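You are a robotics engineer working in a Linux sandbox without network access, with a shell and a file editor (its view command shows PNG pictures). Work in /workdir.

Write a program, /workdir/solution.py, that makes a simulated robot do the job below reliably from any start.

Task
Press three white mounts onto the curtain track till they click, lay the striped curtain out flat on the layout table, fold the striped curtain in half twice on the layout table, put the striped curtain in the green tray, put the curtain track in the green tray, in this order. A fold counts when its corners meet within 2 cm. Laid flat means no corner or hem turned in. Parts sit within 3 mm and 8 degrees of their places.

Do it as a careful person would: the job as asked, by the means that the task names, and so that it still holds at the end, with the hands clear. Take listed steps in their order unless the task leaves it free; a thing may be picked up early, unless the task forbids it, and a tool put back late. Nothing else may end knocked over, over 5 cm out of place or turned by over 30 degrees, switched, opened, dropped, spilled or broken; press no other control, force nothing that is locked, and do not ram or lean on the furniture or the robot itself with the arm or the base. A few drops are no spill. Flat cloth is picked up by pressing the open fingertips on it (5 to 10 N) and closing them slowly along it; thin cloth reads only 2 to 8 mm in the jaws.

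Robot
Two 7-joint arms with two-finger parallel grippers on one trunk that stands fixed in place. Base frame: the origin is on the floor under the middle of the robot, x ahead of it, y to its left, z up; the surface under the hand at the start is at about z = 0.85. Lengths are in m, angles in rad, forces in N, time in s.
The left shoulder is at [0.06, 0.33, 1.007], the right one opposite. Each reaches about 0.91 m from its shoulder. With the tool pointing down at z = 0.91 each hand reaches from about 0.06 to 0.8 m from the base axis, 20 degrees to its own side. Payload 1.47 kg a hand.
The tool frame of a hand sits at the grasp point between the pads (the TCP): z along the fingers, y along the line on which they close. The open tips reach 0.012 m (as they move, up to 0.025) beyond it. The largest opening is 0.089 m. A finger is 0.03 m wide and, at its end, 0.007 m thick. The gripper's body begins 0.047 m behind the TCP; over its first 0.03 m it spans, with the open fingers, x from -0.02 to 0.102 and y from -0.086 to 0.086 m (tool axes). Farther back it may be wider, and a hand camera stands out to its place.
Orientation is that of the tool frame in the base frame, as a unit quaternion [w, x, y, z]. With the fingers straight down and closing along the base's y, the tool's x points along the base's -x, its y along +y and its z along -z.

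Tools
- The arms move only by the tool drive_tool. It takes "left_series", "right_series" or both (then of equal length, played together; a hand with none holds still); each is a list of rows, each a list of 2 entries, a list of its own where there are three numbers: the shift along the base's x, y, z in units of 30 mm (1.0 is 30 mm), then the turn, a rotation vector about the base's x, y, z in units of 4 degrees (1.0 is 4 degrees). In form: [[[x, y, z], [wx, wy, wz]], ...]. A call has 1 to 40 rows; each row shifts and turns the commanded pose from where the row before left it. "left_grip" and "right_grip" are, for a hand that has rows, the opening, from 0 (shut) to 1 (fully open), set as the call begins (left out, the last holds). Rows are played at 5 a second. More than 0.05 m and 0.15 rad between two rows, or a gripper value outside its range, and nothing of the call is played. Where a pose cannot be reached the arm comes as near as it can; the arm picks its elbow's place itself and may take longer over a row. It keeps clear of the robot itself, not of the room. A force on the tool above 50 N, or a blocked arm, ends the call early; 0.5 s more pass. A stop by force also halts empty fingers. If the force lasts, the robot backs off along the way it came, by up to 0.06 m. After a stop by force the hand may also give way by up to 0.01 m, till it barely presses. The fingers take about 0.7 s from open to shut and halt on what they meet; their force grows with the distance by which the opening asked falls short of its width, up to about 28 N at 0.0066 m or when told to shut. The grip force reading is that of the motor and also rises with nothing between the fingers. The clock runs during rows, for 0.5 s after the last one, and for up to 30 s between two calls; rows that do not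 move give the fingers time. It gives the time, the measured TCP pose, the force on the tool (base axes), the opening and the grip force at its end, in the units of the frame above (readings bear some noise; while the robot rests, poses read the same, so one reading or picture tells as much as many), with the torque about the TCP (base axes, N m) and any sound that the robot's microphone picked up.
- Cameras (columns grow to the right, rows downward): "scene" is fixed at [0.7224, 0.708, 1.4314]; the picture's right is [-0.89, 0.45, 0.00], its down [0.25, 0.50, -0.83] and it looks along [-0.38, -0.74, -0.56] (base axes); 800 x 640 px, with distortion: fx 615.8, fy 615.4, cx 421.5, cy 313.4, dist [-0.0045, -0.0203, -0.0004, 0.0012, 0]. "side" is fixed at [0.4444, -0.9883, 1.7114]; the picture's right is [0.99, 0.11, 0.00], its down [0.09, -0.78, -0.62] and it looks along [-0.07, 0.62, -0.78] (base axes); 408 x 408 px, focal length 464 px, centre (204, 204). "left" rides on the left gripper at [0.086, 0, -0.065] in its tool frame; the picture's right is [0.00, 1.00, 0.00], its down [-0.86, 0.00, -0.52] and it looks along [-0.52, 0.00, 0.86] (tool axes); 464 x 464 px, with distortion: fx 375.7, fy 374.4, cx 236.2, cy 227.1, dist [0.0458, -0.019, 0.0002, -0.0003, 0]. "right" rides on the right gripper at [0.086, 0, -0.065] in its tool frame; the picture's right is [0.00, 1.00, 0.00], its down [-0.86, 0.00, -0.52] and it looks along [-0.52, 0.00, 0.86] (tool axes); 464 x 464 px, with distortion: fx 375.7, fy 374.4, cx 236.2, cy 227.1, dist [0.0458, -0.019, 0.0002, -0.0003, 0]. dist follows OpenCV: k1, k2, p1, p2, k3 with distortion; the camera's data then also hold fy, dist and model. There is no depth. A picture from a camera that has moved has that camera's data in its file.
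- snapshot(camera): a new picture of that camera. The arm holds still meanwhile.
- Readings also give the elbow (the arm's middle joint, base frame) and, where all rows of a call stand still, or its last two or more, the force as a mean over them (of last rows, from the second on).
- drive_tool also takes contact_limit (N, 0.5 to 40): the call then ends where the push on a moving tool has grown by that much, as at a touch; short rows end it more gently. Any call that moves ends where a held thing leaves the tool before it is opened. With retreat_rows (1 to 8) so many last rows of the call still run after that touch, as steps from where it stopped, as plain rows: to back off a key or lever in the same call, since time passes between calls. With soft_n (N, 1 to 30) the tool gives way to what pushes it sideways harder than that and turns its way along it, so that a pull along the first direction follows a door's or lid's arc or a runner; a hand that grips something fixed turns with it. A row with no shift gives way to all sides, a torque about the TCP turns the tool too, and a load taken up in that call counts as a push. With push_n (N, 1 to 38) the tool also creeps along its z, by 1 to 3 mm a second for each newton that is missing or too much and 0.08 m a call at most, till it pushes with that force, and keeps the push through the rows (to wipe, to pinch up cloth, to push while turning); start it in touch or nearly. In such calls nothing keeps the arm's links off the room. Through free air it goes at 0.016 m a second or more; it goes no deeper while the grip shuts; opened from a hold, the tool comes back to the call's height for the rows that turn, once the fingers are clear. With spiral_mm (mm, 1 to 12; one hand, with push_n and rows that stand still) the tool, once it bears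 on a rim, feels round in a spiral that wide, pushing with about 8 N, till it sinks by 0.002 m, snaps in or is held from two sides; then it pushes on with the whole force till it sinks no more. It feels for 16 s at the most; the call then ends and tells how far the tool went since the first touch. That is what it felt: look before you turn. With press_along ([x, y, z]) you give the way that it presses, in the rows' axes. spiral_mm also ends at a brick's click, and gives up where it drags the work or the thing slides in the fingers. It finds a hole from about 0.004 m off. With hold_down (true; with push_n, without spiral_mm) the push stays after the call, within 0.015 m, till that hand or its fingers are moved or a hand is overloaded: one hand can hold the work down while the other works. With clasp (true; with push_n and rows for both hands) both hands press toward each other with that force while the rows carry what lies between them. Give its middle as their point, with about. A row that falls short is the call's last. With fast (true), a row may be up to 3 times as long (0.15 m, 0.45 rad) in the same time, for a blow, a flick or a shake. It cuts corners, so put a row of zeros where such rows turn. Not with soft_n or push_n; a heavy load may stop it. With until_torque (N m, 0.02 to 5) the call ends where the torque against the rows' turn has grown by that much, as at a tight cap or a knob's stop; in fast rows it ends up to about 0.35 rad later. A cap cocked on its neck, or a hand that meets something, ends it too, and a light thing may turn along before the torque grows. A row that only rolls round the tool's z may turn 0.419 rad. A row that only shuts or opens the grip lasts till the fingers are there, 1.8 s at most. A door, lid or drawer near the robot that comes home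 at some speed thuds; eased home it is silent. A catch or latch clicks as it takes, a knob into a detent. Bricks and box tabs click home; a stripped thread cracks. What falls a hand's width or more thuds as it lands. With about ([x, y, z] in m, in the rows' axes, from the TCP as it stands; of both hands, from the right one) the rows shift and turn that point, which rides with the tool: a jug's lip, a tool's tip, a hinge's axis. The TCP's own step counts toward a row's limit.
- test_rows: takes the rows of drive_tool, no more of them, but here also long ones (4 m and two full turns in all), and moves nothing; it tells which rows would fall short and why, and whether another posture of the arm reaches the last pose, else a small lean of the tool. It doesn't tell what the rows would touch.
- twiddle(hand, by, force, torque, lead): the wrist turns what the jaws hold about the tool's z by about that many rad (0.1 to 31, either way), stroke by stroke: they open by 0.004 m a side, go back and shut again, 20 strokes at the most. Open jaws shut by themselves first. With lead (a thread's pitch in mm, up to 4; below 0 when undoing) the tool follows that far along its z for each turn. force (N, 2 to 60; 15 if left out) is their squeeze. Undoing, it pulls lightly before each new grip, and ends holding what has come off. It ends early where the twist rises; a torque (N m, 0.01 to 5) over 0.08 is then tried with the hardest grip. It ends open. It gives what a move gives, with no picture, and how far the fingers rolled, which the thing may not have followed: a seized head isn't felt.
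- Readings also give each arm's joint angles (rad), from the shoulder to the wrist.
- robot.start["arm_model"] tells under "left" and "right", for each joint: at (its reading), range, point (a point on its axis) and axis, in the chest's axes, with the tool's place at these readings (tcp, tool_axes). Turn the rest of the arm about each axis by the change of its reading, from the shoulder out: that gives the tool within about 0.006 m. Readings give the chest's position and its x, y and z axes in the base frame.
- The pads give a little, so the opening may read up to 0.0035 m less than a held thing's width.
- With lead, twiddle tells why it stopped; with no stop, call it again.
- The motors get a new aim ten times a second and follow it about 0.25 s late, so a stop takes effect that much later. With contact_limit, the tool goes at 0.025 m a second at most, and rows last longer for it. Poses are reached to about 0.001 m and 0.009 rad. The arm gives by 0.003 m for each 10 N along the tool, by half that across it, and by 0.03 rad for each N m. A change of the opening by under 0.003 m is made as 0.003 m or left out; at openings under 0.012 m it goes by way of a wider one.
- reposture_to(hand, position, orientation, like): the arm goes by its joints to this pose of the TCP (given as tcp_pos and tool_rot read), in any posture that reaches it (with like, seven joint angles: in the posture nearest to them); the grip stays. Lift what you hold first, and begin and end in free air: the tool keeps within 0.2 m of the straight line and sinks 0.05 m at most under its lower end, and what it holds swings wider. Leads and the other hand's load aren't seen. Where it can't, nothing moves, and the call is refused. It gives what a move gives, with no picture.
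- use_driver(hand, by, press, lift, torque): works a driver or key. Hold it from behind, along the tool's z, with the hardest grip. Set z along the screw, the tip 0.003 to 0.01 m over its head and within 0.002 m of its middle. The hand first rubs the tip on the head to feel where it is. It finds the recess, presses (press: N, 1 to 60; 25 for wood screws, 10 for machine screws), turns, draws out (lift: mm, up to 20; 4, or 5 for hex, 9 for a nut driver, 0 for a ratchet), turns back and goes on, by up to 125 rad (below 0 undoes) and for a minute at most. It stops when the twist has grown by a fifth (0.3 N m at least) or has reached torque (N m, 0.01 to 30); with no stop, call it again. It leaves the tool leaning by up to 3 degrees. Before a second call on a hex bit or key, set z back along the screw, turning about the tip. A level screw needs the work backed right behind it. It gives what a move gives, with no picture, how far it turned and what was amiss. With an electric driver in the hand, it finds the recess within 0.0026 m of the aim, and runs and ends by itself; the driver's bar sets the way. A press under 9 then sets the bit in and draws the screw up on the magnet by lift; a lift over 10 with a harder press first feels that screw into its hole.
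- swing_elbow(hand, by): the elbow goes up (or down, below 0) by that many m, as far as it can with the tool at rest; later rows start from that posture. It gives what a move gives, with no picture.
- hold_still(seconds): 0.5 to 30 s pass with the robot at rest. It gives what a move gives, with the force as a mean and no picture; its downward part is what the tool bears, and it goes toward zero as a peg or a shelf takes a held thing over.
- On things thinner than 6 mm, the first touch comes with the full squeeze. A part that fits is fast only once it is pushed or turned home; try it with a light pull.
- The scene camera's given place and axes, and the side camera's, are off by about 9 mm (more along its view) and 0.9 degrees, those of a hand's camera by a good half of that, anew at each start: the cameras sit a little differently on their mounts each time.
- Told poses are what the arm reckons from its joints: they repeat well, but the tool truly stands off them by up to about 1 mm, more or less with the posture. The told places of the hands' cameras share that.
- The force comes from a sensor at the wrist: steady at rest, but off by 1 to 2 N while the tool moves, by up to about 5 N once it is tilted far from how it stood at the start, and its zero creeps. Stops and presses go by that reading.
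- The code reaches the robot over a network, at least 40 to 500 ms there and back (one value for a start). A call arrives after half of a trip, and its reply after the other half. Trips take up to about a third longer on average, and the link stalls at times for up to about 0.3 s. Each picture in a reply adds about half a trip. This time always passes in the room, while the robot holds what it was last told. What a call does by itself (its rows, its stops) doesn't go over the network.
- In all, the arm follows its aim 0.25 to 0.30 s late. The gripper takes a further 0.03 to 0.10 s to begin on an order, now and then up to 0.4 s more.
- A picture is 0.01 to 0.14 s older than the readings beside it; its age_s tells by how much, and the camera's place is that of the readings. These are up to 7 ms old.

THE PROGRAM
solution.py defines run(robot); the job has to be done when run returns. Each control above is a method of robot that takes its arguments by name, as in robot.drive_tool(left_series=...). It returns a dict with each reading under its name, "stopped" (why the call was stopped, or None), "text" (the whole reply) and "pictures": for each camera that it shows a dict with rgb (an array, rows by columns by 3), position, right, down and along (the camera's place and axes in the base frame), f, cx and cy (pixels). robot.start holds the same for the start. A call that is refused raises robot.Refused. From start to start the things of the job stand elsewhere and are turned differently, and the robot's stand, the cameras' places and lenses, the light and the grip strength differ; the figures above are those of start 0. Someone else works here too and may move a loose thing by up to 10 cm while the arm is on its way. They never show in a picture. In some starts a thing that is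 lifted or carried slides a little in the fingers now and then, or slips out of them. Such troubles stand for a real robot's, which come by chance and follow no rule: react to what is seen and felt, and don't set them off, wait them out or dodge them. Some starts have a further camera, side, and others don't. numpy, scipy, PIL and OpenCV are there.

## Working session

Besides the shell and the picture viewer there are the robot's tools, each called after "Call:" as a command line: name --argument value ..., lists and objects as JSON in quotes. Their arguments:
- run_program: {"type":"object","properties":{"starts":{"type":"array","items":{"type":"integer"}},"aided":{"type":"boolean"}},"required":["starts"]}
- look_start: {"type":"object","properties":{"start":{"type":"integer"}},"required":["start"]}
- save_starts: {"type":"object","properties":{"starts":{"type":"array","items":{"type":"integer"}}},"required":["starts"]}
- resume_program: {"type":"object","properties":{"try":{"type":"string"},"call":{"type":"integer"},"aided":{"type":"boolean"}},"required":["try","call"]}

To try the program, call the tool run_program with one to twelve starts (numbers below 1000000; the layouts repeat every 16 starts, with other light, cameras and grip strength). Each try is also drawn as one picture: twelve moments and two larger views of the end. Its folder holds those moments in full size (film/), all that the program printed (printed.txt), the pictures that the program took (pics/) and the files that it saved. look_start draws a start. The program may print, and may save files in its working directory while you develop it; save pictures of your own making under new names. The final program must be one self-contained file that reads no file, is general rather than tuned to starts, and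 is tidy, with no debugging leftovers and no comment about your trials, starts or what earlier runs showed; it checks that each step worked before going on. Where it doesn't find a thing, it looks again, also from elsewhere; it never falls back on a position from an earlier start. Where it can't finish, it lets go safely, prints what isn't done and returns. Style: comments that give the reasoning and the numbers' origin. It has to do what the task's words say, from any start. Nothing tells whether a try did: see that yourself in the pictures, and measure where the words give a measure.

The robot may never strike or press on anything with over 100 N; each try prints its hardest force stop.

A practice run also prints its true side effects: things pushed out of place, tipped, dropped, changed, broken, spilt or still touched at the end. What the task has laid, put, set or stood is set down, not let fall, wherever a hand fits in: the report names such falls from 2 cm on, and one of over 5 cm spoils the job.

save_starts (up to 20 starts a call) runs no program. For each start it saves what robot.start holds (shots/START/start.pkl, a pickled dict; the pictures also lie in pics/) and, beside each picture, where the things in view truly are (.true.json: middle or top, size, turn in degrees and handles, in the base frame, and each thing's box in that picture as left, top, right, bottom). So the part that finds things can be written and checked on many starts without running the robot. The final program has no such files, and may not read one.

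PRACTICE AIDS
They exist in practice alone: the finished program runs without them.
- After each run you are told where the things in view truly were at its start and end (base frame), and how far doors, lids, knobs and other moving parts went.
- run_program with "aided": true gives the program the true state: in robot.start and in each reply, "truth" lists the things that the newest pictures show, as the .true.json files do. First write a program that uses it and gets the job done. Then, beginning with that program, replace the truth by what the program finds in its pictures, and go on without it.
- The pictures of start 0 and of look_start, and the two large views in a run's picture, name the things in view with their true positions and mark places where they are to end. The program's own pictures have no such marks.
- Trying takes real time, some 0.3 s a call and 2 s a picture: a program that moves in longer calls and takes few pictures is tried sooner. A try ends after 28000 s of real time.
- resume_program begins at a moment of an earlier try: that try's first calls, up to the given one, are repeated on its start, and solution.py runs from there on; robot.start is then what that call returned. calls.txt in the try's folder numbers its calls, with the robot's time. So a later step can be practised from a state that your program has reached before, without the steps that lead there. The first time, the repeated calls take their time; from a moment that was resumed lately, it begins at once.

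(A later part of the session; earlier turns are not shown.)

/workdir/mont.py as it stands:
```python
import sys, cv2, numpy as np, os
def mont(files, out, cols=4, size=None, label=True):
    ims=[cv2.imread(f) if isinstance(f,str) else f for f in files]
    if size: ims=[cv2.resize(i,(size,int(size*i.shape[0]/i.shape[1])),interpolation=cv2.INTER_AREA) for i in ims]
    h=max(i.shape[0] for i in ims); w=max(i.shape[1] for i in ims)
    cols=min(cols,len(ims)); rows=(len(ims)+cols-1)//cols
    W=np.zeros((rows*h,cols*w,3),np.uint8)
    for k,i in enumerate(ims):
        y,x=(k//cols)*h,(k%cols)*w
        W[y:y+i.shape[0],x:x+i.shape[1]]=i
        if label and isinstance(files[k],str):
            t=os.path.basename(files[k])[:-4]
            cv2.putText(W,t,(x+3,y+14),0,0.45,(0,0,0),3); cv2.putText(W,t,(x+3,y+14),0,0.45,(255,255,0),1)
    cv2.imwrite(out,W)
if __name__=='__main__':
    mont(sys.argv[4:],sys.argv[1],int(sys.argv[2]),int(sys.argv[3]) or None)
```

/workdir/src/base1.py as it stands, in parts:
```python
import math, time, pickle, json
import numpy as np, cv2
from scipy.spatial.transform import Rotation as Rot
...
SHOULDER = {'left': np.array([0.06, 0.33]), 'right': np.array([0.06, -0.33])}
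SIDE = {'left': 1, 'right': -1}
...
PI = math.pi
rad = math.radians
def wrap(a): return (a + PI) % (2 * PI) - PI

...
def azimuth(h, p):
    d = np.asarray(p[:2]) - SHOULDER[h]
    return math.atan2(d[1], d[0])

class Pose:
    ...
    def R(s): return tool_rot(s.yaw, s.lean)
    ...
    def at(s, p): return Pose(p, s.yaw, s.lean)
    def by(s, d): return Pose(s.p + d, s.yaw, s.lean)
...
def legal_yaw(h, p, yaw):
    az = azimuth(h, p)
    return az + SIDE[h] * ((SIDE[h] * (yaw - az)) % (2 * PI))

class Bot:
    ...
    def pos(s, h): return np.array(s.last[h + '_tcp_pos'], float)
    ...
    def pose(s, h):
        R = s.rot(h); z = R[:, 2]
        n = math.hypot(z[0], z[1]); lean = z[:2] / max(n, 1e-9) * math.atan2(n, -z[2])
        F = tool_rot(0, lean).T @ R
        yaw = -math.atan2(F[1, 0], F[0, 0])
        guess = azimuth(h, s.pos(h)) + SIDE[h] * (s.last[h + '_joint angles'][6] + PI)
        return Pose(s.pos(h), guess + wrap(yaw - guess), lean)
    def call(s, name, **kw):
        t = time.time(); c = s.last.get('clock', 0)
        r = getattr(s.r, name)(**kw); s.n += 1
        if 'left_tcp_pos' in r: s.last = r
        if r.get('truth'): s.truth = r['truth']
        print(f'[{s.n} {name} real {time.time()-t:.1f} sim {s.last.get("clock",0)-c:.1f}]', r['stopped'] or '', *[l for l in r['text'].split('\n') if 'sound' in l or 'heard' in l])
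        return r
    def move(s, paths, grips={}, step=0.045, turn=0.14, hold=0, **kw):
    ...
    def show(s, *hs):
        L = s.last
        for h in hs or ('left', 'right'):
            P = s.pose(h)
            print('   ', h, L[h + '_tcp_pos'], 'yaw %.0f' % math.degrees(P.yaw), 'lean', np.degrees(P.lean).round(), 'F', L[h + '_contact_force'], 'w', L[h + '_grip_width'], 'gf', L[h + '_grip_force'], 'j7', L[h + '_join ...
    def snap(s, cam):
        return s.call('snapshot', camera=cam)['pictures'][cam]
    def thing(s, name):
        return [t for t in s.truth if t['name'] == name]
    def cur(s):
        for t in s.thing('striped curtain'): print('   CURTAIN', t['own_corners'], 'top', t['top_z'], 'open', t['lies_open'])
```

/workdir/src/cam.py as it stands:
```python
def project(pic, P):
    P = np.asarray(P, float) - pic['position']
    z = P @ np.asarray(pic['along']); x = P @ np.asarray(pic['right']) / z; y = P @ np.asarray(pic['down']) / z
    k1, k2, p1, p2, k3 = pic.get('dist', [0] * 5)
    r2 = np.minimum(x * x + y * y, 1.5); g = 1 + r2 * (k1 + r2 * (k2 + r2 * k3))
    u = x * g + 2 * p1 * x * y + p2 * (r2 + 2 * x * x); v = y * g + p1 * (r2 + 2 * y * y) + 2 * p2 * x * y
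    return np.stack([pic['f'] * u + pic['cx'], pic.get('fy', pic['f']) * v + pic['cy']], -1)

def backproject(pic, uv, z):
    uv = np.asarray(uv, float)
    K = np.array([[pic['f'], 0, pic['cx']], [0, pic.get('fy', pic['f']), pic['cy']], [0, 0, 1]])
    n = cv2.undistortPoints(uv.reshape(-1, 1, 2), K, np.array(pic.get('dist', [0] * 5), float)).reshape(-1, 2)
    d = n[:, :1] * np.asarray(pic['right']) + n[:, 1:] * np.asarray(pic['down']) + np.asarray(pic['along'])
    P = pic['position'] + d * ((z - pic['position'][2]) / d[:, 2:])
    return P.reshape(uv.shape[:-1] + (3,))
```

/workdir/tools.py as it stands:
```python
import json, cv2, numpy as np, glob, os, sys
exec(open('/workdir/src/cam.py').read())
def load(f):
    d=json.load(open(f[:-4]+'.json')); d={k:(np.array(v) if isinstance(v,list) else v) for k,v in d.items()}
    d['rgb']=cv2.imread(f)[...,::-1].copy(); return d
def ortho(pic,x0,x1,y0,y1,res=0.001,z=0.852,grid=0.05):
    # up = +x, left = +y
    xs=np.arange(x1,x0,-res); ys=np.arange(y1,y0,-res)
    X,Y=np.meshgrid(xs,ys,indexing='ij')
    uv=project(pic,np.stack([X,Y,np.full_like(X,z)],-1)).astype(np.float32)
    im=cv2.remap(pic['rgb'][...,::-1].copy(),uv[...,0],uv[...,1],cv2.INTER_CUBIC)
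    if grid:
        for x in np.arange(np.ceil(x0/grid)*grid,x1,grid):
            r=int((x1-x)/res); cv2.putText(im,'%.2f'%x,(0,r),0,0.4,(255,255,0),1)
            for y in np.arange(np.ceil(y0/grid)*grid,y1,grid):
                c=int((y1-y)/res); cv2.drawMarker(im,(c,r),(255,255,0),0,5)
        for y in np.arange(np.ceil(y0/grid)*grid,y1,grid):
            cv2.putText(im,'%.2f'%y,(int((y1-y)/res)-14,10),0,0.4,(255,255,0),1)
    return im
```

```bash
cd /workdir; ls runs; cat runs/003*/printed.txt | grep -v -E '^(right_|left_|chest|left j|right j)' | cut -c1-220
```

```text
002_start0
003_start12
003_start4
[1 drive_tool real 12.9 sim 7.5] 
    left [0.4445, 0.2465, 1.0008] yaw 270 lean [0. 0.] F [-0.1, -0.1, 0.2] w 0.0887 gf 0.0 j7 1.752 elb 1.3029
    right [0.4503, 0.0994, 0.9998] yaw -270 lean [-0. -0.] F [-0.5, 0.2, 0.0] w 0.0887 gf 0.1 j7 2.368 elb 1.2611
[2 drive_tool real 3.7 sim 1.3] 
[3 drive_tool real 5.7 sim 1.4] 
    left [0.4605, 0.2447, 0.886] yaw 270 lean [0. 0.] F [-0.5, 0.0, 0.3] w 0.0401 gf 0.0 j7 1.768 elb 1.303
    right [0.4515, 0.1006, 0.8842] yaw -270 lean [-0.  0.] F [0.0, -0.1, 0.2] w 0.0405 gf 0.0 j7 2.354 elb 1.2471
[4 drive_tool real 16.7 sim 1.7] 
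    left [0.4611, 0.2447, 0.8761] yaw 270 lean [0. 0.] F [-1.0, 0.9, 7.3] w 0.0405 gf 0.7 j7 1.772 elb 1.303
    right [0.452, 0.1007, 0.8754] yaw -270 lean [0. 0.] F [-1.5, -0.4, 7.2] w 0.0408 gf 1.3 j7 2.353 elb 1.2461
[5 drive_tool real 68.6 sim 6.5] 
    left [0.4618, 0.2448, 0.8771] yaw 270 lean [-0. -0.] F [-1.4, -0.6, 7.2] w 0.0027 gf 27.9 j7 1.758 elb 1.303
    right [0.453, 0.1009, 0.8766] yaw -270 lean [0. 0.] F [1.1, 0.7, 6.1] w 0.0037 gf 3.2 j7 2.351 elb 1.2461
clock: 18.4
[6 snapshot real 4.1 sim 0.0] 
[7 snapshot real 3.1 sim 0.0] 
[8 drive_tool real 12.4 sim 2.4] 
    left [0.4597, 0.2453, 0.9464] yaw 270 lean [-0. -0.] F [0.0, -0.1, -0.3] w 0.0027 gf 28.3 j7 1.745 elb 1.3051
    right [0.4514, 0.1001, 0.9446] yaw -270 lean [0. 0.] F [-0.3, 0.1, 0.2] w 0.002 gf 27.9 j7 2.361 elb 1.2581
[9 snapshot real 2.9 sim 0.0] 
   CURTAIN [[0.345, 0.321, 0.851], [0.262, 0.21, 0.858], [0.482, 0.116, 0.876], [0.495, 0.238, 0.851]] top 0.934 open 0.27
[10 drive_tool real 17.9 sim 2.7] 
    left [0.2958, 0.1042, 1.2014] yaw 269 lean [ 0. -2.] F [0.4, -35.7, -0.7] w 0.002 gf 27.9 j7 2.103 elb 1.2899
    right [0.2954, -0.0856, 1.2006] yaw -269 lean [0. 2.] F [0.1, 36.2, -0.1] w 0.002 gf 28.7 j7 2.398 elb 1.2968
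[11 snapshot real 3.2 sim 0.0] 
   CURTAIN [[0.285, 0.012, 0.858], [0.224, -0.098, 0.893], [0.327, -0.084, 1.128], [0.326, 0.061, 1.091]] top 1.187 open 0.1
[12 drive_tool real 7.6 sim 1.5] stopped in row 1 (left hand): the held thing left the tool; the commanded pose is now the measured one
    left [0.2994, 0.1441, 1.2002] yaw 270 lean [0. 0.] F [0.1, -0.4, -0.1] w 0.0 gf 22.5 j7 2.039 elb 1.2869
    right [0.3, -0.1252, 1.1992] yaw -270 lean [-0.  0.] F [-0.1, 0.3, 0.2] w 0.0017 gf 28.0 j7 2.356 elb 1.293
[13 snapshot real 3.0 sim 0.0] 
   CURTAIN [[0.291, 0.001, 0.852], [0.244, -0.156, 0.887], [0.324, -0.122, 1.123], [0.25, -0.181, 0.889]] top 1.183 open 0.12
[14 drive_tool real 5.3 sim 1.3] 
    left [0.2994, 0.1694, 1.1999] yaw 270 lean [-0.  0.] F [0.1, -0.1, -0.1] w 0.0 gf 22.3 j7 1.983 elb 1.2829
    right [0.3, -0.15, 1.1983] yaw -270 lean [-0.  0.] F [-0.3, 0.1, -0.2] w 0.0017 gf 27.9 j7 2.318 elb 1.2888
[15 snapshot real 2.9 sim 0.0] 
   CURTAIN [[0.291, 0.001, 0.852], [0.25, -0.194, 0.888], [0.327, -0.148, 1.124], [0.289, -0.192, 0.875]] top 1.183 open 0.14
[16 drive_tool real 4.0 sim 1.3] 
    left [0.2991, 0.1946, 1.1998] yaw 270 lean [-0.  0.] F [-0.1, -0.1, -0.1] w 0.0 gf 22.1 j7 1.923 elb 1.2801
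    right [0.3002, -0.1754, 1.1988] yaw -270 lean [-0.  0.] F [0.0, 0.1, 0.0] w 0.0017 gf 28.2 j7 2.276 elb 1.2839
[17 snapshot real 2.7 sim 0.0] 
   CURTAIN [[0.295, -0.01, 0.859], [0.247, -0.22, 0.889], [0.327, -0.174, 1.124], [0.32, -0.218, 0.875]] top 1.183 open 0.14
[18 drive_tool real 4.9 sim 1.3] 
    left [0.2989, 0.2197, 1.1998] yaw 270 lean [-0.  0.] F [-0.2, 0.0, -0.1] w 0.0 gf 22.5 j7 1.868 elb 1.2769
    right [0.3004, -0.2001, 1.1992] yaw -270 lean [-0.  0.] F [0.1, 0.2, 0.1] w 0.0017 gf 27.5 j7 2.244 elb 1.2782
[19 snapshot real 2.8 sim 0.0] 
   CURTAIN [[0.295, -0.028, 0.859], [0.248, -0.247, 0.89], [0.327, -0.198, 1.124], [0.307, -0.239, 0.875]] top 1.184 open 0.15
[20 drive_tool real 15.5 sim 3.6] 
    left [0.5192, 0.2195, 0.8915] yaw 270 lean [-0.  0.] F [-0.1, -0.1, 0.3] w 0.0 gf 22.8 j7 1.827 elb 1.293
    right [0.5195, -0.2007, 0.8902] yaw -270 lean [0. 0.] F [-0.2, -0.1, 0.6] w 0.0017 gf 27.6 j7 1.772 elb 1.2911
[21 snapshot real 2.9 sim 0.0] 
   CURTAIN [[0.297, -0.031, 0.857], [0.265, -0.233, 0.851], [0.5, -0.199, 0.85], [0.317, -0.214, 0.851]] top 0.897 open 0.32
[22 drive_tool real 6.8 sim 1.7] 
[23 drive_tool real 4.0 sim 1.5] 
[24 drive_tool real 8.2 sim 7.3] 
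[25 snapshot real 2.2 sim 0.0] 
[26 snapshot real 2.0 sim 0.0] 
   CURTAIN [[0.297, -0.031, 0.857], [0.265, -0.233, 0.851], [0.497, -0.201, 0.851], [0.317, -0.214, 0.851]] top 0.898 open 0.32
[1 drive_tool real 2.9 sim 2.0] 
[2 drive_tool real 2.8 sim 1.8] stopped in row 1 (right hand): the force on the tool changed by as much as was asked; the commanded pose now lies on the row's line, as far along as the tool got
    right [0.3501, -0.0997, 0.8622] yaw -0 lean [0. 0.] F [-0.4, -0.2, 1.1] w 0.0888 gf 0.0 j7 -2.482 elb 1.305
[3 drive_tool real 2.1 sim 0.9] 
[4 drive_tool real 2.7 sim 1.4] stopped in row 1 (right hand): the force on the tool changed by as much as was asked; the commanded pose now lies on the row's line, as far along as the tool got
    right [0.3504, -0.1001, 0.8713] yaw 0 lean [0. 0.] F [-0.3, 0.4, 0.8] w 0.0601 gf 0.0 j7 -2.484 elb 1.3051
[5 drive_tool real 3.1 sim 0.9] 
[6 drive_tool real 2.6 sim 1.3] stopped in row 1 (right hand): the force on the tool changed by as much as was asked; the commanded pose now lies on the row's line, as far along as the tool got
    right [0.3499, -0.0999, 0.8743] yaw 0 lean [0. 0.] F [-0.2, -0.4, 1.0] w 0.04 gf 0.0 j7 -2.482 elb 1.305
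[7 drive_tool real 2.1 sim 1.0] 
[8 drive_tool real 2.7 sim 1.3] stopped in row 1 (right hand): the force on the tool changed by as much as was asked; the commanded pose now lies on the row's line, as far along as the tool got
    right [0.3502, -0.1, 0.8755] yaw 0 lean [0. 0.] F [-0.6, -0.6, 1.1] w 0.0196 gf 0.1 j7 -2.484 elb 1.305
[9 drive_tool real 2.3 sim 0.9] 
[10 drive_tool real 3.5 sim 1.3] stopped in row 1 (right hand): the force on the tool changed by as much as was asked; the commanded pose now lies on the row's line, as far along as the tool got
    right [0.3496, -0.1003, 0.8744] yaw 0 lean [0. 0.] F [-0.1, -0.4, 0.9] w 0.0 gf 21.6 j7 -2.482 elb 1.3049
clock: 12.8
stopped in row 1 (right hand): the force on the tool changed by as much as was asked; the commanded pose now lies on the row's line, as far along as the tool got
[11 drive_tool real 3.4 sim 1.9] 
[12 drive_tool real 6.5 sim 3.1] 
[13 drive_tool real 3.4 sim 1.1] 
    left [0.49, 0.3844, 0.8841] yaw 90 lean [ 0. -0.] F [0.2, 0.5, -0.2] w 0.0405 gf 0.0 j7 -1.696 elb 1.3
[14 drive_tool real 13.3 sim 2.1] 
    left [0.4916, 0.3845, 0.8756] yaw 90 lean [ 0. -1.] F [-0.4, -0.6, 6.8] w 0.04 gf 1.1 j7 -1.721 elb 1.2989
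[15 drive_tool real 40.1 sim 6.4] 
    left [0.4918, 0.3842, 0.8764] yaw 90 lean [ 0. -0.] F [-1.6, 0.5, 7.8] w 0.0024 gf 3.7 j7 -1.709 elb 1.3001
clock: 27.4
[16 snapshot real 3.0 sim 0.0] 
[17 drive_tool real 8.0 sim 1.0] 
    left [0.4905, 0.3848, 0.9468] yaw 90 lean [ 0. -0.] F [0.3, 0.3, -0.3] w 0.0024 gf 3.1 j7 -1.628 elb 1.3031
[18 snapshot real 1.2 sim 0.0] 
[19 snapshot real 2.2 sim 0.0] 
   CURTAIN [[0.386, 0.43, 0.851], [0.312, 0.309, 0.858], [0.534, 0.25, 0.851], [0.493, 0.398, 0.907]] top 0.932 open 0.29
[20 drive_tool real 11.4 sim 2.1] 
    left [0.491, 0.3837, 1.2494] yaw 90 lean [ 0. -0.] F [0.5, 0.3, -0.6] w 0.0024 gf 3.0 j7 -1.728 elb 1.2971
[21 snapshot real 2.2 sim 0.0] 
   CURTAIN [[0.628, 0.386, 0.964], [0.333, 0.345, 0.851], [0.522, 0.399, 0.854], [0.502, 0.397, 1.215]] top 1.234 open 0.17
[22 drive_tool real 6.7 sim 2.5] 
    left [0.4185, 0.0009, 1.2507] yaw 90 lean [ 0. -0.] F [0.1, 0.6, 0.4] w 0.0024 gf 3.2 j7 -0.883 elb 1.2659
[23 snapshot real 2.0 sim 0.0] 
   CURTAIN [[0.445, -0.003, 0.935], [0.43, 0.155, 0.851], [0.429, -0.121, 0.865], [0.428, 0.014, 1.215]] top 1.236 open 0.16
[24 drive_tool real 17.3 sim 3.7] 
    left [0.5215, 0.3498, 0.9006] yaw 90 lean [-0. -0.] F [0.3, 0.4, -0.1] w 0.0024 gf 3.5 j7 -1.655 elb 1.296
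[25 snapshot real 2.2 sim 0.0] 
   CURTAIN [[0.552, 0.082, 0.853], [0.443, 0.196, 0.851], [0.457, -0.018, 0.851], [0.525, 0.362, 0.861]] top 0.893 open 0.33
[26 drive_tool real 4.0 sim 2.0] 
[27 drive_tool real 5.2 sim 3.1] 
[28 snapshot real 2.1 sim 0.0] 
[29 snapshot real 1.6 sim 0.0] 
   CURTAIN [[0.551, 0.082, 0.853], [0.443, 0.196, 0.851], [0.457, -0.018, 0.851], [0.525, 0.358, 0.851]] top 0.893 open 0.33
```

```bash
cd /workdir; ls runs/003_start4/pics/*.png runs/003_start12/pics/*.png | xargs -n1 basename | tr '\n' ' '; A=runs/003_start4/pics; B=runs/003_start12/pics; python3 mont.py view/m.png 4 480 $(ls $A/*.png | grep -v 000_ | head -8) $(ls $B/*.png | grep -v 000_ | head -4)
```

```text
000_left.png 000_right.png 000_scene.png 000_side.png 008_left.png 009_right.png 011_scene.png 013_scene.png 015_scene.png 017_scene.png 019_scene.png 021_scene.png 023_scene.png 028_left.png 029_scene.png 000_left.png 000_right.png 000_scene.png 000_side.png 020_left.png 022_left.png 023_scene.png 025_scene.png 027_scene.png 029_scene.png 033_left.png 034_scene.png 
```

View /workdir/view/m.png

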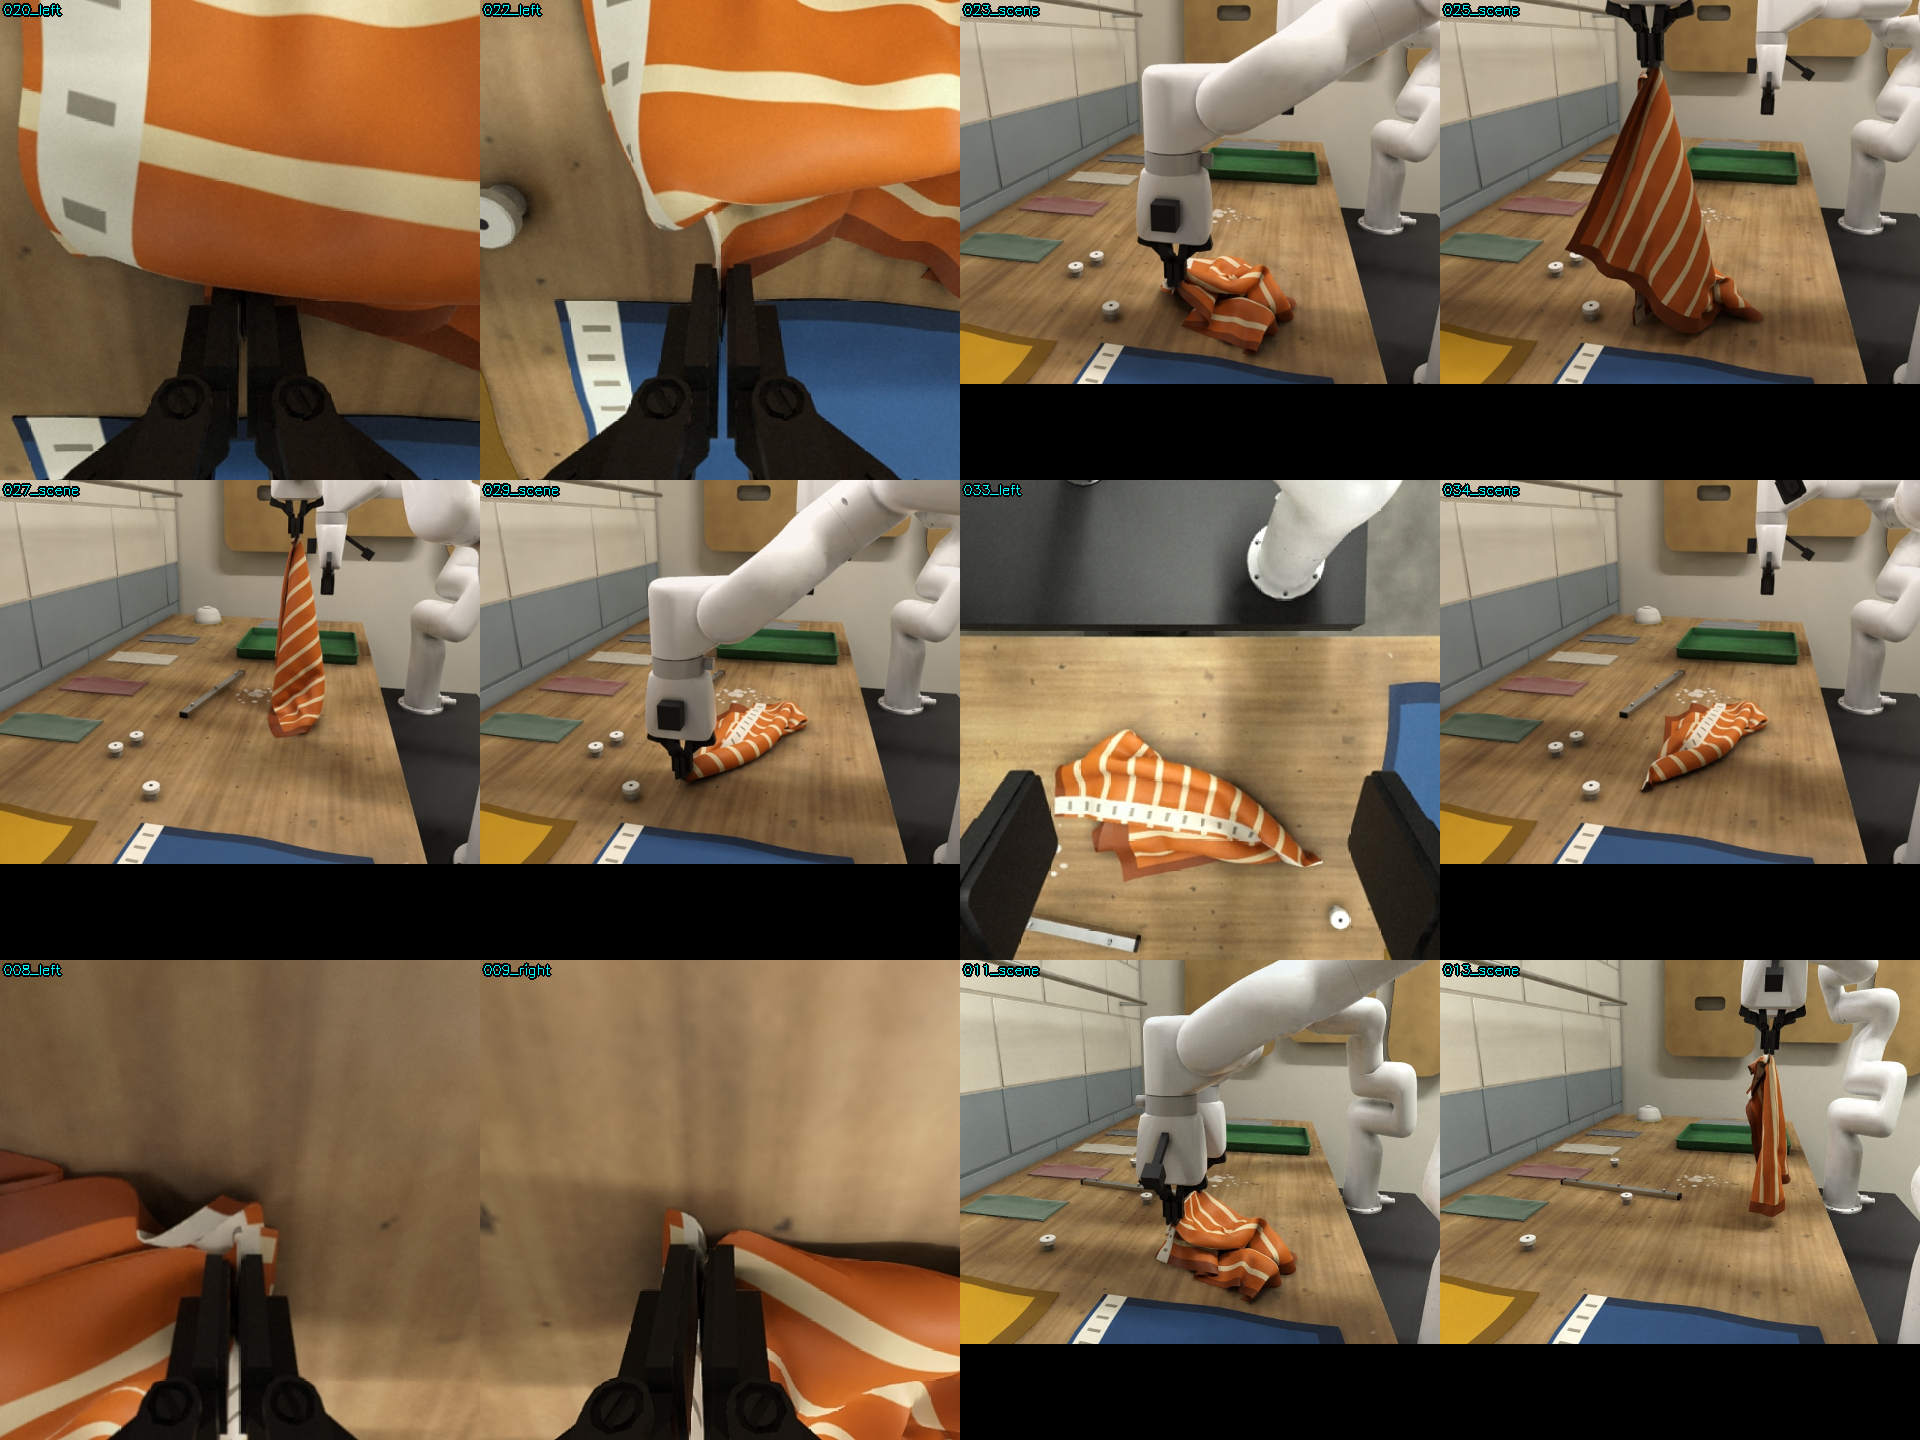

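```bash
cd /workdir; python3 -c "
from tools import *
import mont
a=ortho(load('runs/002_start0/pics/003_right.png'),0.38,0.64,-0.27,-0.12,0.0003,z=0.862,grid=0.02)
b=ortho(load('shots/0/pics/000_right.png'),0.29,0.64,-0.27,-0.09,0.0004,z=0.862,grid=0.02)
c=cv2.resize(cv2.imread('runs/002_start0/pics/005_right.png')[200:320,160:280],None,fx=4,fy=4,interpolation=cv2.INTER_CUBIC)
d=cv2.resize(cv2.imread('runs/002_start0/pics/010_right.png')[310:450,160:300],None,fx=3,fy=3,interpolation=cv2.INTER_CUBIC)
cv2.imwrite('view/m.png',np.hstack([np.pad(x,((0,900-x.shape[0]),(0,0),(0,0))) for x in (a,b,np.vstack([c,np.pad(d,((0,0),(0,60),(0,0)))]))]))
p=load('runs/002_start0/pics/003_right.png'); print(backproject(p,[[232,254],[176,413]],0.87))
p=load('shots/0/pics/000_right.png'); print(backproject(p,[[264,113],[230,215],[205,293]],0.87))
"
```

```text
[[ 0.46302731 -0.18050551  0.87      ]
 [ 0.56943386 -0.21195547  0.87      ]]
[[ 0.35624625 -0.14658902  0.87      ]
 [ 0.46378786 -0.17896695  0.87      ]
 [ 0.57306846 -0.21057793  0.87      ]]
```

View /workdir/view/m.png

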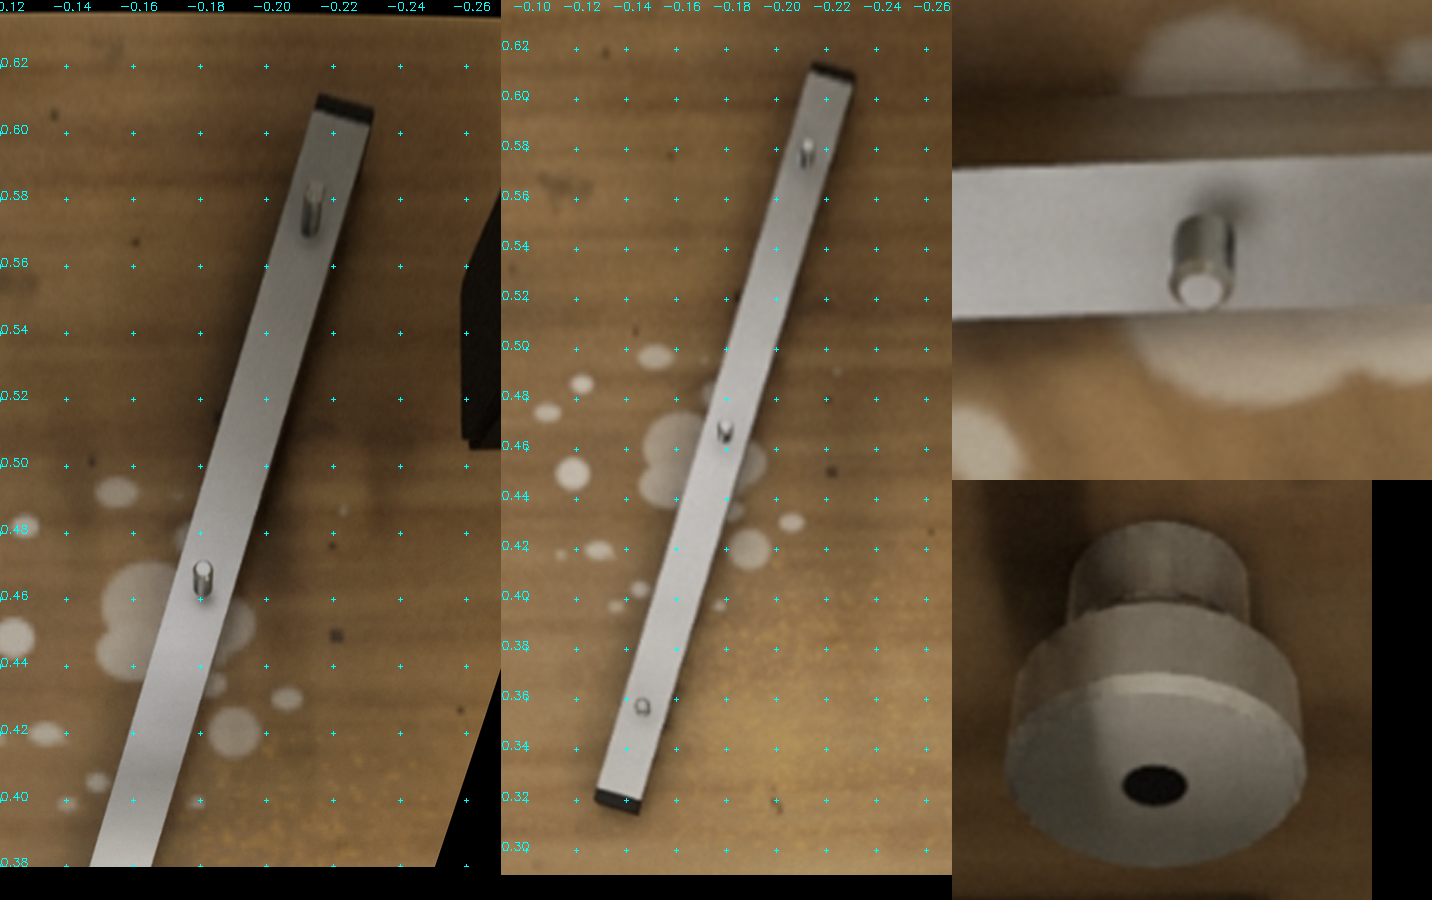

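```bash
cd /workdir; python3 -c "
from tools import *
import mont
out=[]
for i in (1,3,4,8,9,10,14,0):
    p=load(f'shots/{i}/pics/000_left.png'); im=cv2.GaussianBlur(p['rgb'].astype(np.float32),(0,0),0.8)+4
    a=np.log(im[...,0]/im[...,1]); b=np.log(im[...,1]/im[...,2])
    ma,mb=np.median(a[:310]),np.median(b[:310])
    print(i,ma,mb,np.median(im[:310].reshape(-1,3),0))
    H,_,_=np.histogram2d((b-mb)[:].ravel(),(a-ma).ravel(),bins=(300,300),range=((-0.75,0.75),(-0.6,0.9)))
    H=cv2.applyColorMap(np.clip(np.log1p(H)*55,0,255).astype(np.uint8),cv2.COLORMAP_INFERNO)
    for t in np.arange(-0.6,0.9,0.2):
        c=int((t+0.6)*200); cv2.line(H,(c,0),(c,5),(255,255,255)); cv2.putText(H,'%.1f'%t,(c-8,16),0,0.3,(255,255,255))
        r=int((t+0.75)*200); cv2.line(H,(0,r),(5,r),(255,255,255)); cv2.putText(H,'%.1f'%t,(6,r+3),0,0.3,(255,255,255))
    out.append(H)
mont.mont(out,'view/m.png',4)
"
```

```text
1 0.19258144 0.31797892 [219.48283 176.64651 129.46573]
3 0.25846758 0.36165327 [177.42142  134.97389   93.975235]
4 0.18629795 0.358688 [168.98181 134.77365  94.25668]
8 0.24057347 0.35996467 [221.12634 165.40857 117.03981]
9 0.18690121 0.3319162 [175.21616 141.49048 109.49484]
10 0.20623548 0.31432703 [204.07947 161.76813 117.94403]
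14 0.24323806 0.3874421 [194.8607  149.91464 102.83497]
0 0.23991685 0.36850652 [179.87958 136.0963   94.18271]
```

View /workdir/view/m.png

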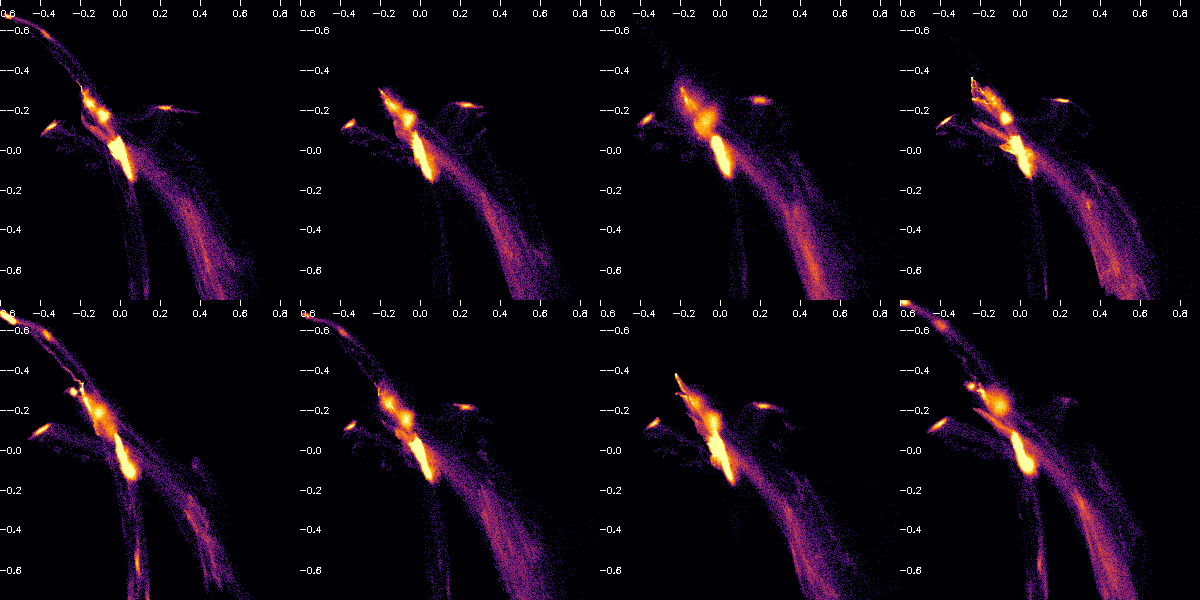

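```bash
cd /workdir; python3 - <<'EOF'
s=open('src/base1.py').read()
s=s.replace("import math, time, pickle, json\n","import math, time, pickle, json, os\n_LOG = open('log.txt', 'w')\ndef print(*a):\n    _LOG.write(' '.join(str(x) for x in a) + '\\n'); _LOG.flush()\n")
s=s.replace("*[l for l in r['text'].split('\\n') if 'sound' in l or 'heard' in l])","*[l for l in r['text'].split('\\n') if not l.startswith(('left', 'right', 'chest', 'clock', 'taken', 'stopped'))])")
open('src/base1.py','w').write(s)
EOF
cat > src/exp2.py <<'EOF'
def reach(h, P):
    z = P.R()[:, 2]; sh = np.append(SHOULDER[h], 1.007)
    d = P.p - 0.247 * z - sh; u = d - z * (d @ z); u /= np.linalg.norm(u)
    return 0.649 - np.linalg.norm(d - 0.076 * u)

def yaw_room(h, p, yaw):
    return PI - abs(wrap(yaw - azimuth(h, p) - PI))

def unit(a): return np.array([math.cos(a), math.sin(a)])
def P3(xy, z): return np.array([xy[0], xy[1], z])

PARK = {'left': Pose([0.33, 0.45, 1.1], PI), 'right': Pose([0.33, -0.45, 1.1], -PI)}
def goto(b, goals, grips={}, z=1.0):
    up = {h: b.pose(h).z(max(b.pos(h)[2], z)) for h in goals}
    if any(b.pos(h)[2] < z - 0.01 for h in goals): b.move(up)
    over = {h: Pose(P3(g.p, max(g.p[2], z)), legal_yaw(h, g.p, g.yaw), g.lean) for h, g in goals.items()}
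    b.move(over, grips, step=0.07, turn=0.28, fast=True, hold=1)
    if any(g.p[2] < z for g in goals.values()): b.move({h: over[h].z(g.p[2]) for h, g in goals.items()}, hold=1)
    for h in goals:
        if b.last[h + '_elbow'][2] < 1.17: b.call('swing_elbow', hand=h, by=0.2); b.show(h)

class View:
    def __init__(s, pic, z=0.852, res=0.0015, box=(0.1, 0.9, -0.5, 0.65)):
        s.res = res; s.x0, s.y0 = box[0], box[2]
        X, Y = np.meshgrid(np.arange(box[0], box[1], res), np.arange(box[2], box[3], res), indexing='ij')
        uv = project(pic, np.stack([X, Y, np.full_like(X, z)], -1)).astype(np.float32)
        im = cv2.GaussianBlur(pic['rgb'].astype(np.float32), (0, 0), 0.7) + 4
        ok = np.ones(im.shape[:2], np.uint8); ok[305:, :105] = 0; ok[305:, 360:] = 0
        a = np.log(im[..., 0] / im[..., 1]); b = np.log(im[..., 1] / im[..., 2])
        w = (a > 0.1) & (a < 0.36) & (b > 0.22) & (b < 0.6) & (ok > 0)
        a -= np.median(a[w]); b -= np.median(b[w])
        f = lambda m: cv2.remap(m, uv[..., 0], uv[..., 1], cv2.INTER_LINEAR)
        s.a, s.b, s.ok, s.rgb = f(a), f(b), f(ok) > 0, f(pic['rgb'])
    def xy(s, m): return np.argwhere(m) * s.res + [s.x0, s.y0]
    def disc(s, d):
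        n = int(round(d / s.res)) | 1
        return cv2.getStructuringElement(cv2.MORPH_ELLIPSE, (n, n))
    def close(s, m, d): return cv2.morphologyEx(m.astype(np.uint8), cv2.MORPH_CLOSE, s.disc(d)) > 0
    def open(s, m, d): return cv2.morphologyEx(m.astype(np.uint8), cv2.MORPH_OPEN, s.disc(d)) > 0
    def grow(s, m, d): return cv2.dilate(m.astype(np.uint8), s.disc(2 * d)) > 0
def biggest(m):
    n, lab, st, _ = cv2.connectedComponentsWithStats(m.astype(np.uint8))
    return lab == 1 + np.argmax(st[1:, 4]) if n > 1 else m
def cloth_masks(v):
    orange = v.open((v.a > 0.17) & (v.b > -0.08) & v.ok, 0.003)
    body = biggest(v.close(orange, 0.04))
    white = (v.b < -0.19) & (v.a < -0.09) & (v.a > -0.32) & v.ok
    tape = v.open(v.close(white, 0.004), 0.009) & v.grow(body, 0.03)
    return body | tape, tape

def look_cloth(b, c, h='left'):
    o = 'right' if h == 'left' else 'left'
    goto(b, {h: Pose([c[0] - 0.08, c[1], 1.25], PI, (0.54, 0)), o: PARK[o]}, {h: 1})
    pic = b.snap(h); b.cur()
    v = View(pic); return v, *cloth_masks(v)

def pinch(b, goals, w=0.035, push=7):
    hs = list(goals)
    goto(b, {h: goals[h].z(0.94) for h in hs}, {h: w / 0.089 for h in hs}, z=0.97)
    b.move({h: Pose(P3(goals[h].p, 0.879), legal_yaw(h, goals[h].p, goals[h].yaw), goals[h].lean) for h in hs}, step=0.03); b.show(*hs)
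    r = b.move({h: None for h in hs}, {h: 0 for h in hs}, hold=2, push_n=push); b.show(*hs)
    return r

def release(b, hs, w=0.03):
    b.move({h: None for h in hs}, {h: w / 0.089 for h in hs})
    b.move({h: b.pose(h).by([0, 0, 0.09]) for h in hs})

def track_truth(b):
    t = b.thing('curtain track')[0]; return np.array(t['centre'][:2]), rad(t['yaw'])

def clearance(pts, obst):
    return np.linalg.norm(np.asarray(pts)[:, None] - obst[None], axis=2).min()

def move_track(b, to, ang_to, obst, mounted, hands=('left', 'right')):
    c, ang = track_truth(b); best = None
    for h in hands:
        for flip in (0, PI):
            a = ang + flip
            for off in ((-0.075, -0.038, 0.038, 0.075) if mounted else (-0.09, -0.06, -0.03, 0, 0.03, 0.06, 0.09)):
                for pitch in (0, -0.2, 0.2, -0.4, 0.4):
                    g = Pose(P3(c + off * unit(a), 0.8785 + 0.012 * abs(pitch)), a, pitch * unit(a))
                    for a2 in (ang_to, ang_to + PI):
                        e = Pose(P3(to + off * unit(a2), g.p[2]), a2, pitch * unit(a2))
                        m = min(reach(h, g.z(0.97)), reach(h, e.z(0.97)))
                        room = min(yaw_room(h, g.p, a), yaw_room(h, e.p, a2))
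                        n = unit(a + PI / 2)
                        cl = clearance([g.p[:2] + s * 0.026 * n for s in (-1, 1)], obst)
                        if m < 0.01 or room < 0.5: continue
                        cost = abs(off) * 10 + abs(pitch) + 0.1 * abs(legal_yaw(h, g.p, a) - legal_yaw(h, e.p, a2)) + 50 * max(0, 0.035 - cl)
                        if best is None or cost < best[0]: best = cost, h, g, e
    if best is None: return False
    _, h, g, e = best; o = 'right' if h == 'left' else 'left'
    print('TRACK', best[0], h, g.p, g.yaw, g.lean, e.p, e.yaw)
    goto(b, {h: g.z(0.96), o: PARK[o]}, {h: 1}); b.snap(h)
    b.move({h: b.pose(h).at(g.p)}, {h: 0.45}); b.move({h: None}, {h: 0}); b.show(h)
    e.yaw = legal_yaw(h, e.p, e.yaw)
    b.move({h: [b.pose(h).z(0.96), e.z(0.96), e.by([0, 0, 0.01])]}); b.snap(h)
    b.move({h: e.by([0, 0, -0.01])}, contact_limit=4); b.show(h)
    release(b, [h], 0.045); b.snap(h)
    return True

def mounts_stage(b):
    tx, ty = b.thing('layout table')[0]['top'][:2]
    M = [np.array(t['centre'][:2]) for t in b.thing('track mount')]
    goto(b, {h: Pose([0.5, SIDE[h] * 0.16, 0.99], 0) for h in SIDE}); b.snap('left'); b.snap('right')
    goto(b, {h: Pose([0.52, SIDE[h] * 0.16, 0.99], PI) for h in SIDE}); b.snap('left'); b.snap('right')
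    goto(b, {h: Pose([0.48, ty + 0.1 + SIDE[h] * 0.2, 1.25], PI, (0.54, 0)) for h in SIDE}); pl = b.snap('left'); b.snap('right'); b.snap('scene')
    v = View(pl); body, tape = cloth_masks(v); heap = v.xy(body)[::40]
    c, ang = track_truth(b)
    studs = lambda c, a: [c + k * 0.115 * unit(a) for k in (-1, 0, 1)]
    good = lambda c, a: all(reach(h, Pose(P3(s, 0.92), 0)) > 0.01 for s in studs(c, a) for h in SIDE)
    obst = np.vstack([heap] + M)
    if not good(c, ang):
        best = max(((min(0.07, clearance([np.array([x, y]) + t * unit(a) for t in np.linspace(-0.156, 0.156, 14)], obst)) - 0.01 * abs(x - 0.48), x, y, a) for x in np.arange(0.38, 0.6, 0.02) for y in np.arange(max(-0.1, ty - 0.1), 0.1, 0.02) for a in np.arange(0, PI, PI / 12) if good(np.array([x, y]), a) and y - 0.156 * abs(math.sin(a)) > ty - 0.21 and x - 0.156 * abs(math.cos(a)) > tx - 0.26))
        print('ASSEMBLY', best)
        if not move_track(b, np.array(best[1:3]), best[3], obst, False): return
    err = [0, 0.0015, 0.003]
    for k, m in enumerate(M):
        b.snap('scene')
        c, ang = track_truth(b); stud = studs(c, ang)[k]
        obst = np.vstack([heap] + M[k + 1:] + [c + t * unit(ang) for t in np.linspace(-0.156, 0.156, 30)])
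        best = None
        for h in SIDE:
            for a in np.arange(0, 2 * PI, PI / 12):
                for pitch in (0, -0.2, 0.2, -0.35, 0.35, -0.5, 0.5):
                    g = Pose(P3(m, 0.868), a, pitch * unit(a)); g.p -= 0.011 * g.R()[:, 2]
                    if reach(h, g.by([0, 0, 0.05])) < 0.01 or yaw_room(h, m, a) < 0.5: continue
                    cl = clearance([m + s * 0.03 * unit(a + PI / 2) + t * unit(a) for s in (-1, 1) for t in (-0.012, 0.012)], obst)
                    cost = 2 * abs(pitch) + 50 * max(0, 0.03 - cl) - 0.1 * yaw_room(h, m, a) + np.linalg.norm(m - SHOULDER[h])
                    if best is None or cost < best[0]: best = cost, h, g, pitch
        _, h, g, pitch = best; o = 'right' if h == 'left' else 'left'
        print('MOUNT', h, g.p, g.yaw, g.lean)
        goto(b, {h: g.by([0, 0, 0.05]), o: PARK[o]}, {h: 1}); b.snap(h)
        b.move({h: b.pose(h).at(g.p)}, {h: 0.55}); b.move({h: None}, {h: 0}); b.show(h); b.snap(h)
        g = b.pose(h)
        a2 = legal_yaw(h, stud, g.yaw - azimuth(h, m) + azimuth(h, stud))
        d = Rot.from_rotvec([0, 0, a2 - g.yaw]).apply(g.p - P3(m, 0.85))
        e = Pose(P3(stud, 0.862) + d + [err[k], 0, 0], a2, pitch * unit(a2))
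        b.move({h: [g.by([0, 0, 0.06]), e.by([0, 0, 0.048]), e.by([0, 0, 0.03])]}, hold=1); b.snap(h); print(b.thing('track mount'))
        b.move({h: e.by([0, 0, 0.011])}, hold=1); b.show(h); print('target', e.p)
        r = b.move({h: None}, hold=2, push_n=25, spiral_mm=4, press_along=[0, 0, -1]); b.show(h)
        b.snap(h); print(b.thing('track mount'), b.thing('curtain track'))
        release(b, [h], 0.05); b.snap(h); print(b.thing('track mount'), b.thing('curtain track'))
    b.snap('scene')
    move_track(b, np.array([tx + 0.2, ty - 0.33]), PI / 2, heap, True, ['right']) or move_track(b, np.array([tx - 0.05, ty - 0.18]), 0, heap, True, ['right'])

def run(robot):
    b = Bot(robot); print(os.getcwd())
    tx, ty = b.thing('layout table')[0]['top'][:2]
    mounts_stage(b)
    print('CLOTH')
    v, body, tape = look_cloth(b, (tx - 0.05, ty + 0.38)); T = v.xy(tape)
    end = T[T[:, 1] < T[:, 1].min() + 0.025].mean(0)
    pinch(b, {'left': Pose(P3(end + [0, 0.006], 0), rad(90))})
    P = b.pose('left'); to = np.array([min(tx + 0.04, 0.52), max(ty - 0.16, -0.17), 0.9])
    b.move({'left': [P.z(0.9), P.at(to)]}, {'left': 0}, step=0.03); b.show('left'); b.snap('left'); b.cur()
    release(b, ['left'])
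    v, body, tape = look_cloth(b, (tx - 0.05, to[1] + 0.18)); T = v.xy(tape)
    end = T[T[:, 1] > T[:, 1].max() - 0.025].mean(0)
    pinch(b, {'left': Pose(P3(end, 0), rad(270))})
    P = b.pose('left')
    b.move({'left': [P.z(0.9), P.z(0.9).by([0.02, 0.22, 0])]}, {'left': 0}, step=0.03); b.show('left'); b.snap('left'); b.cur()
    release(b, ['left'])
    v, body, tape = look_cloth(b, (tx - 0.05, end[1] + 0.02))
EOF
cat src/base1.py src/cam.py src/exp2.py > solution.py; python3 -c "import ast;ast.parse(open('solution.py').read())"
```

```text
(no output)
```

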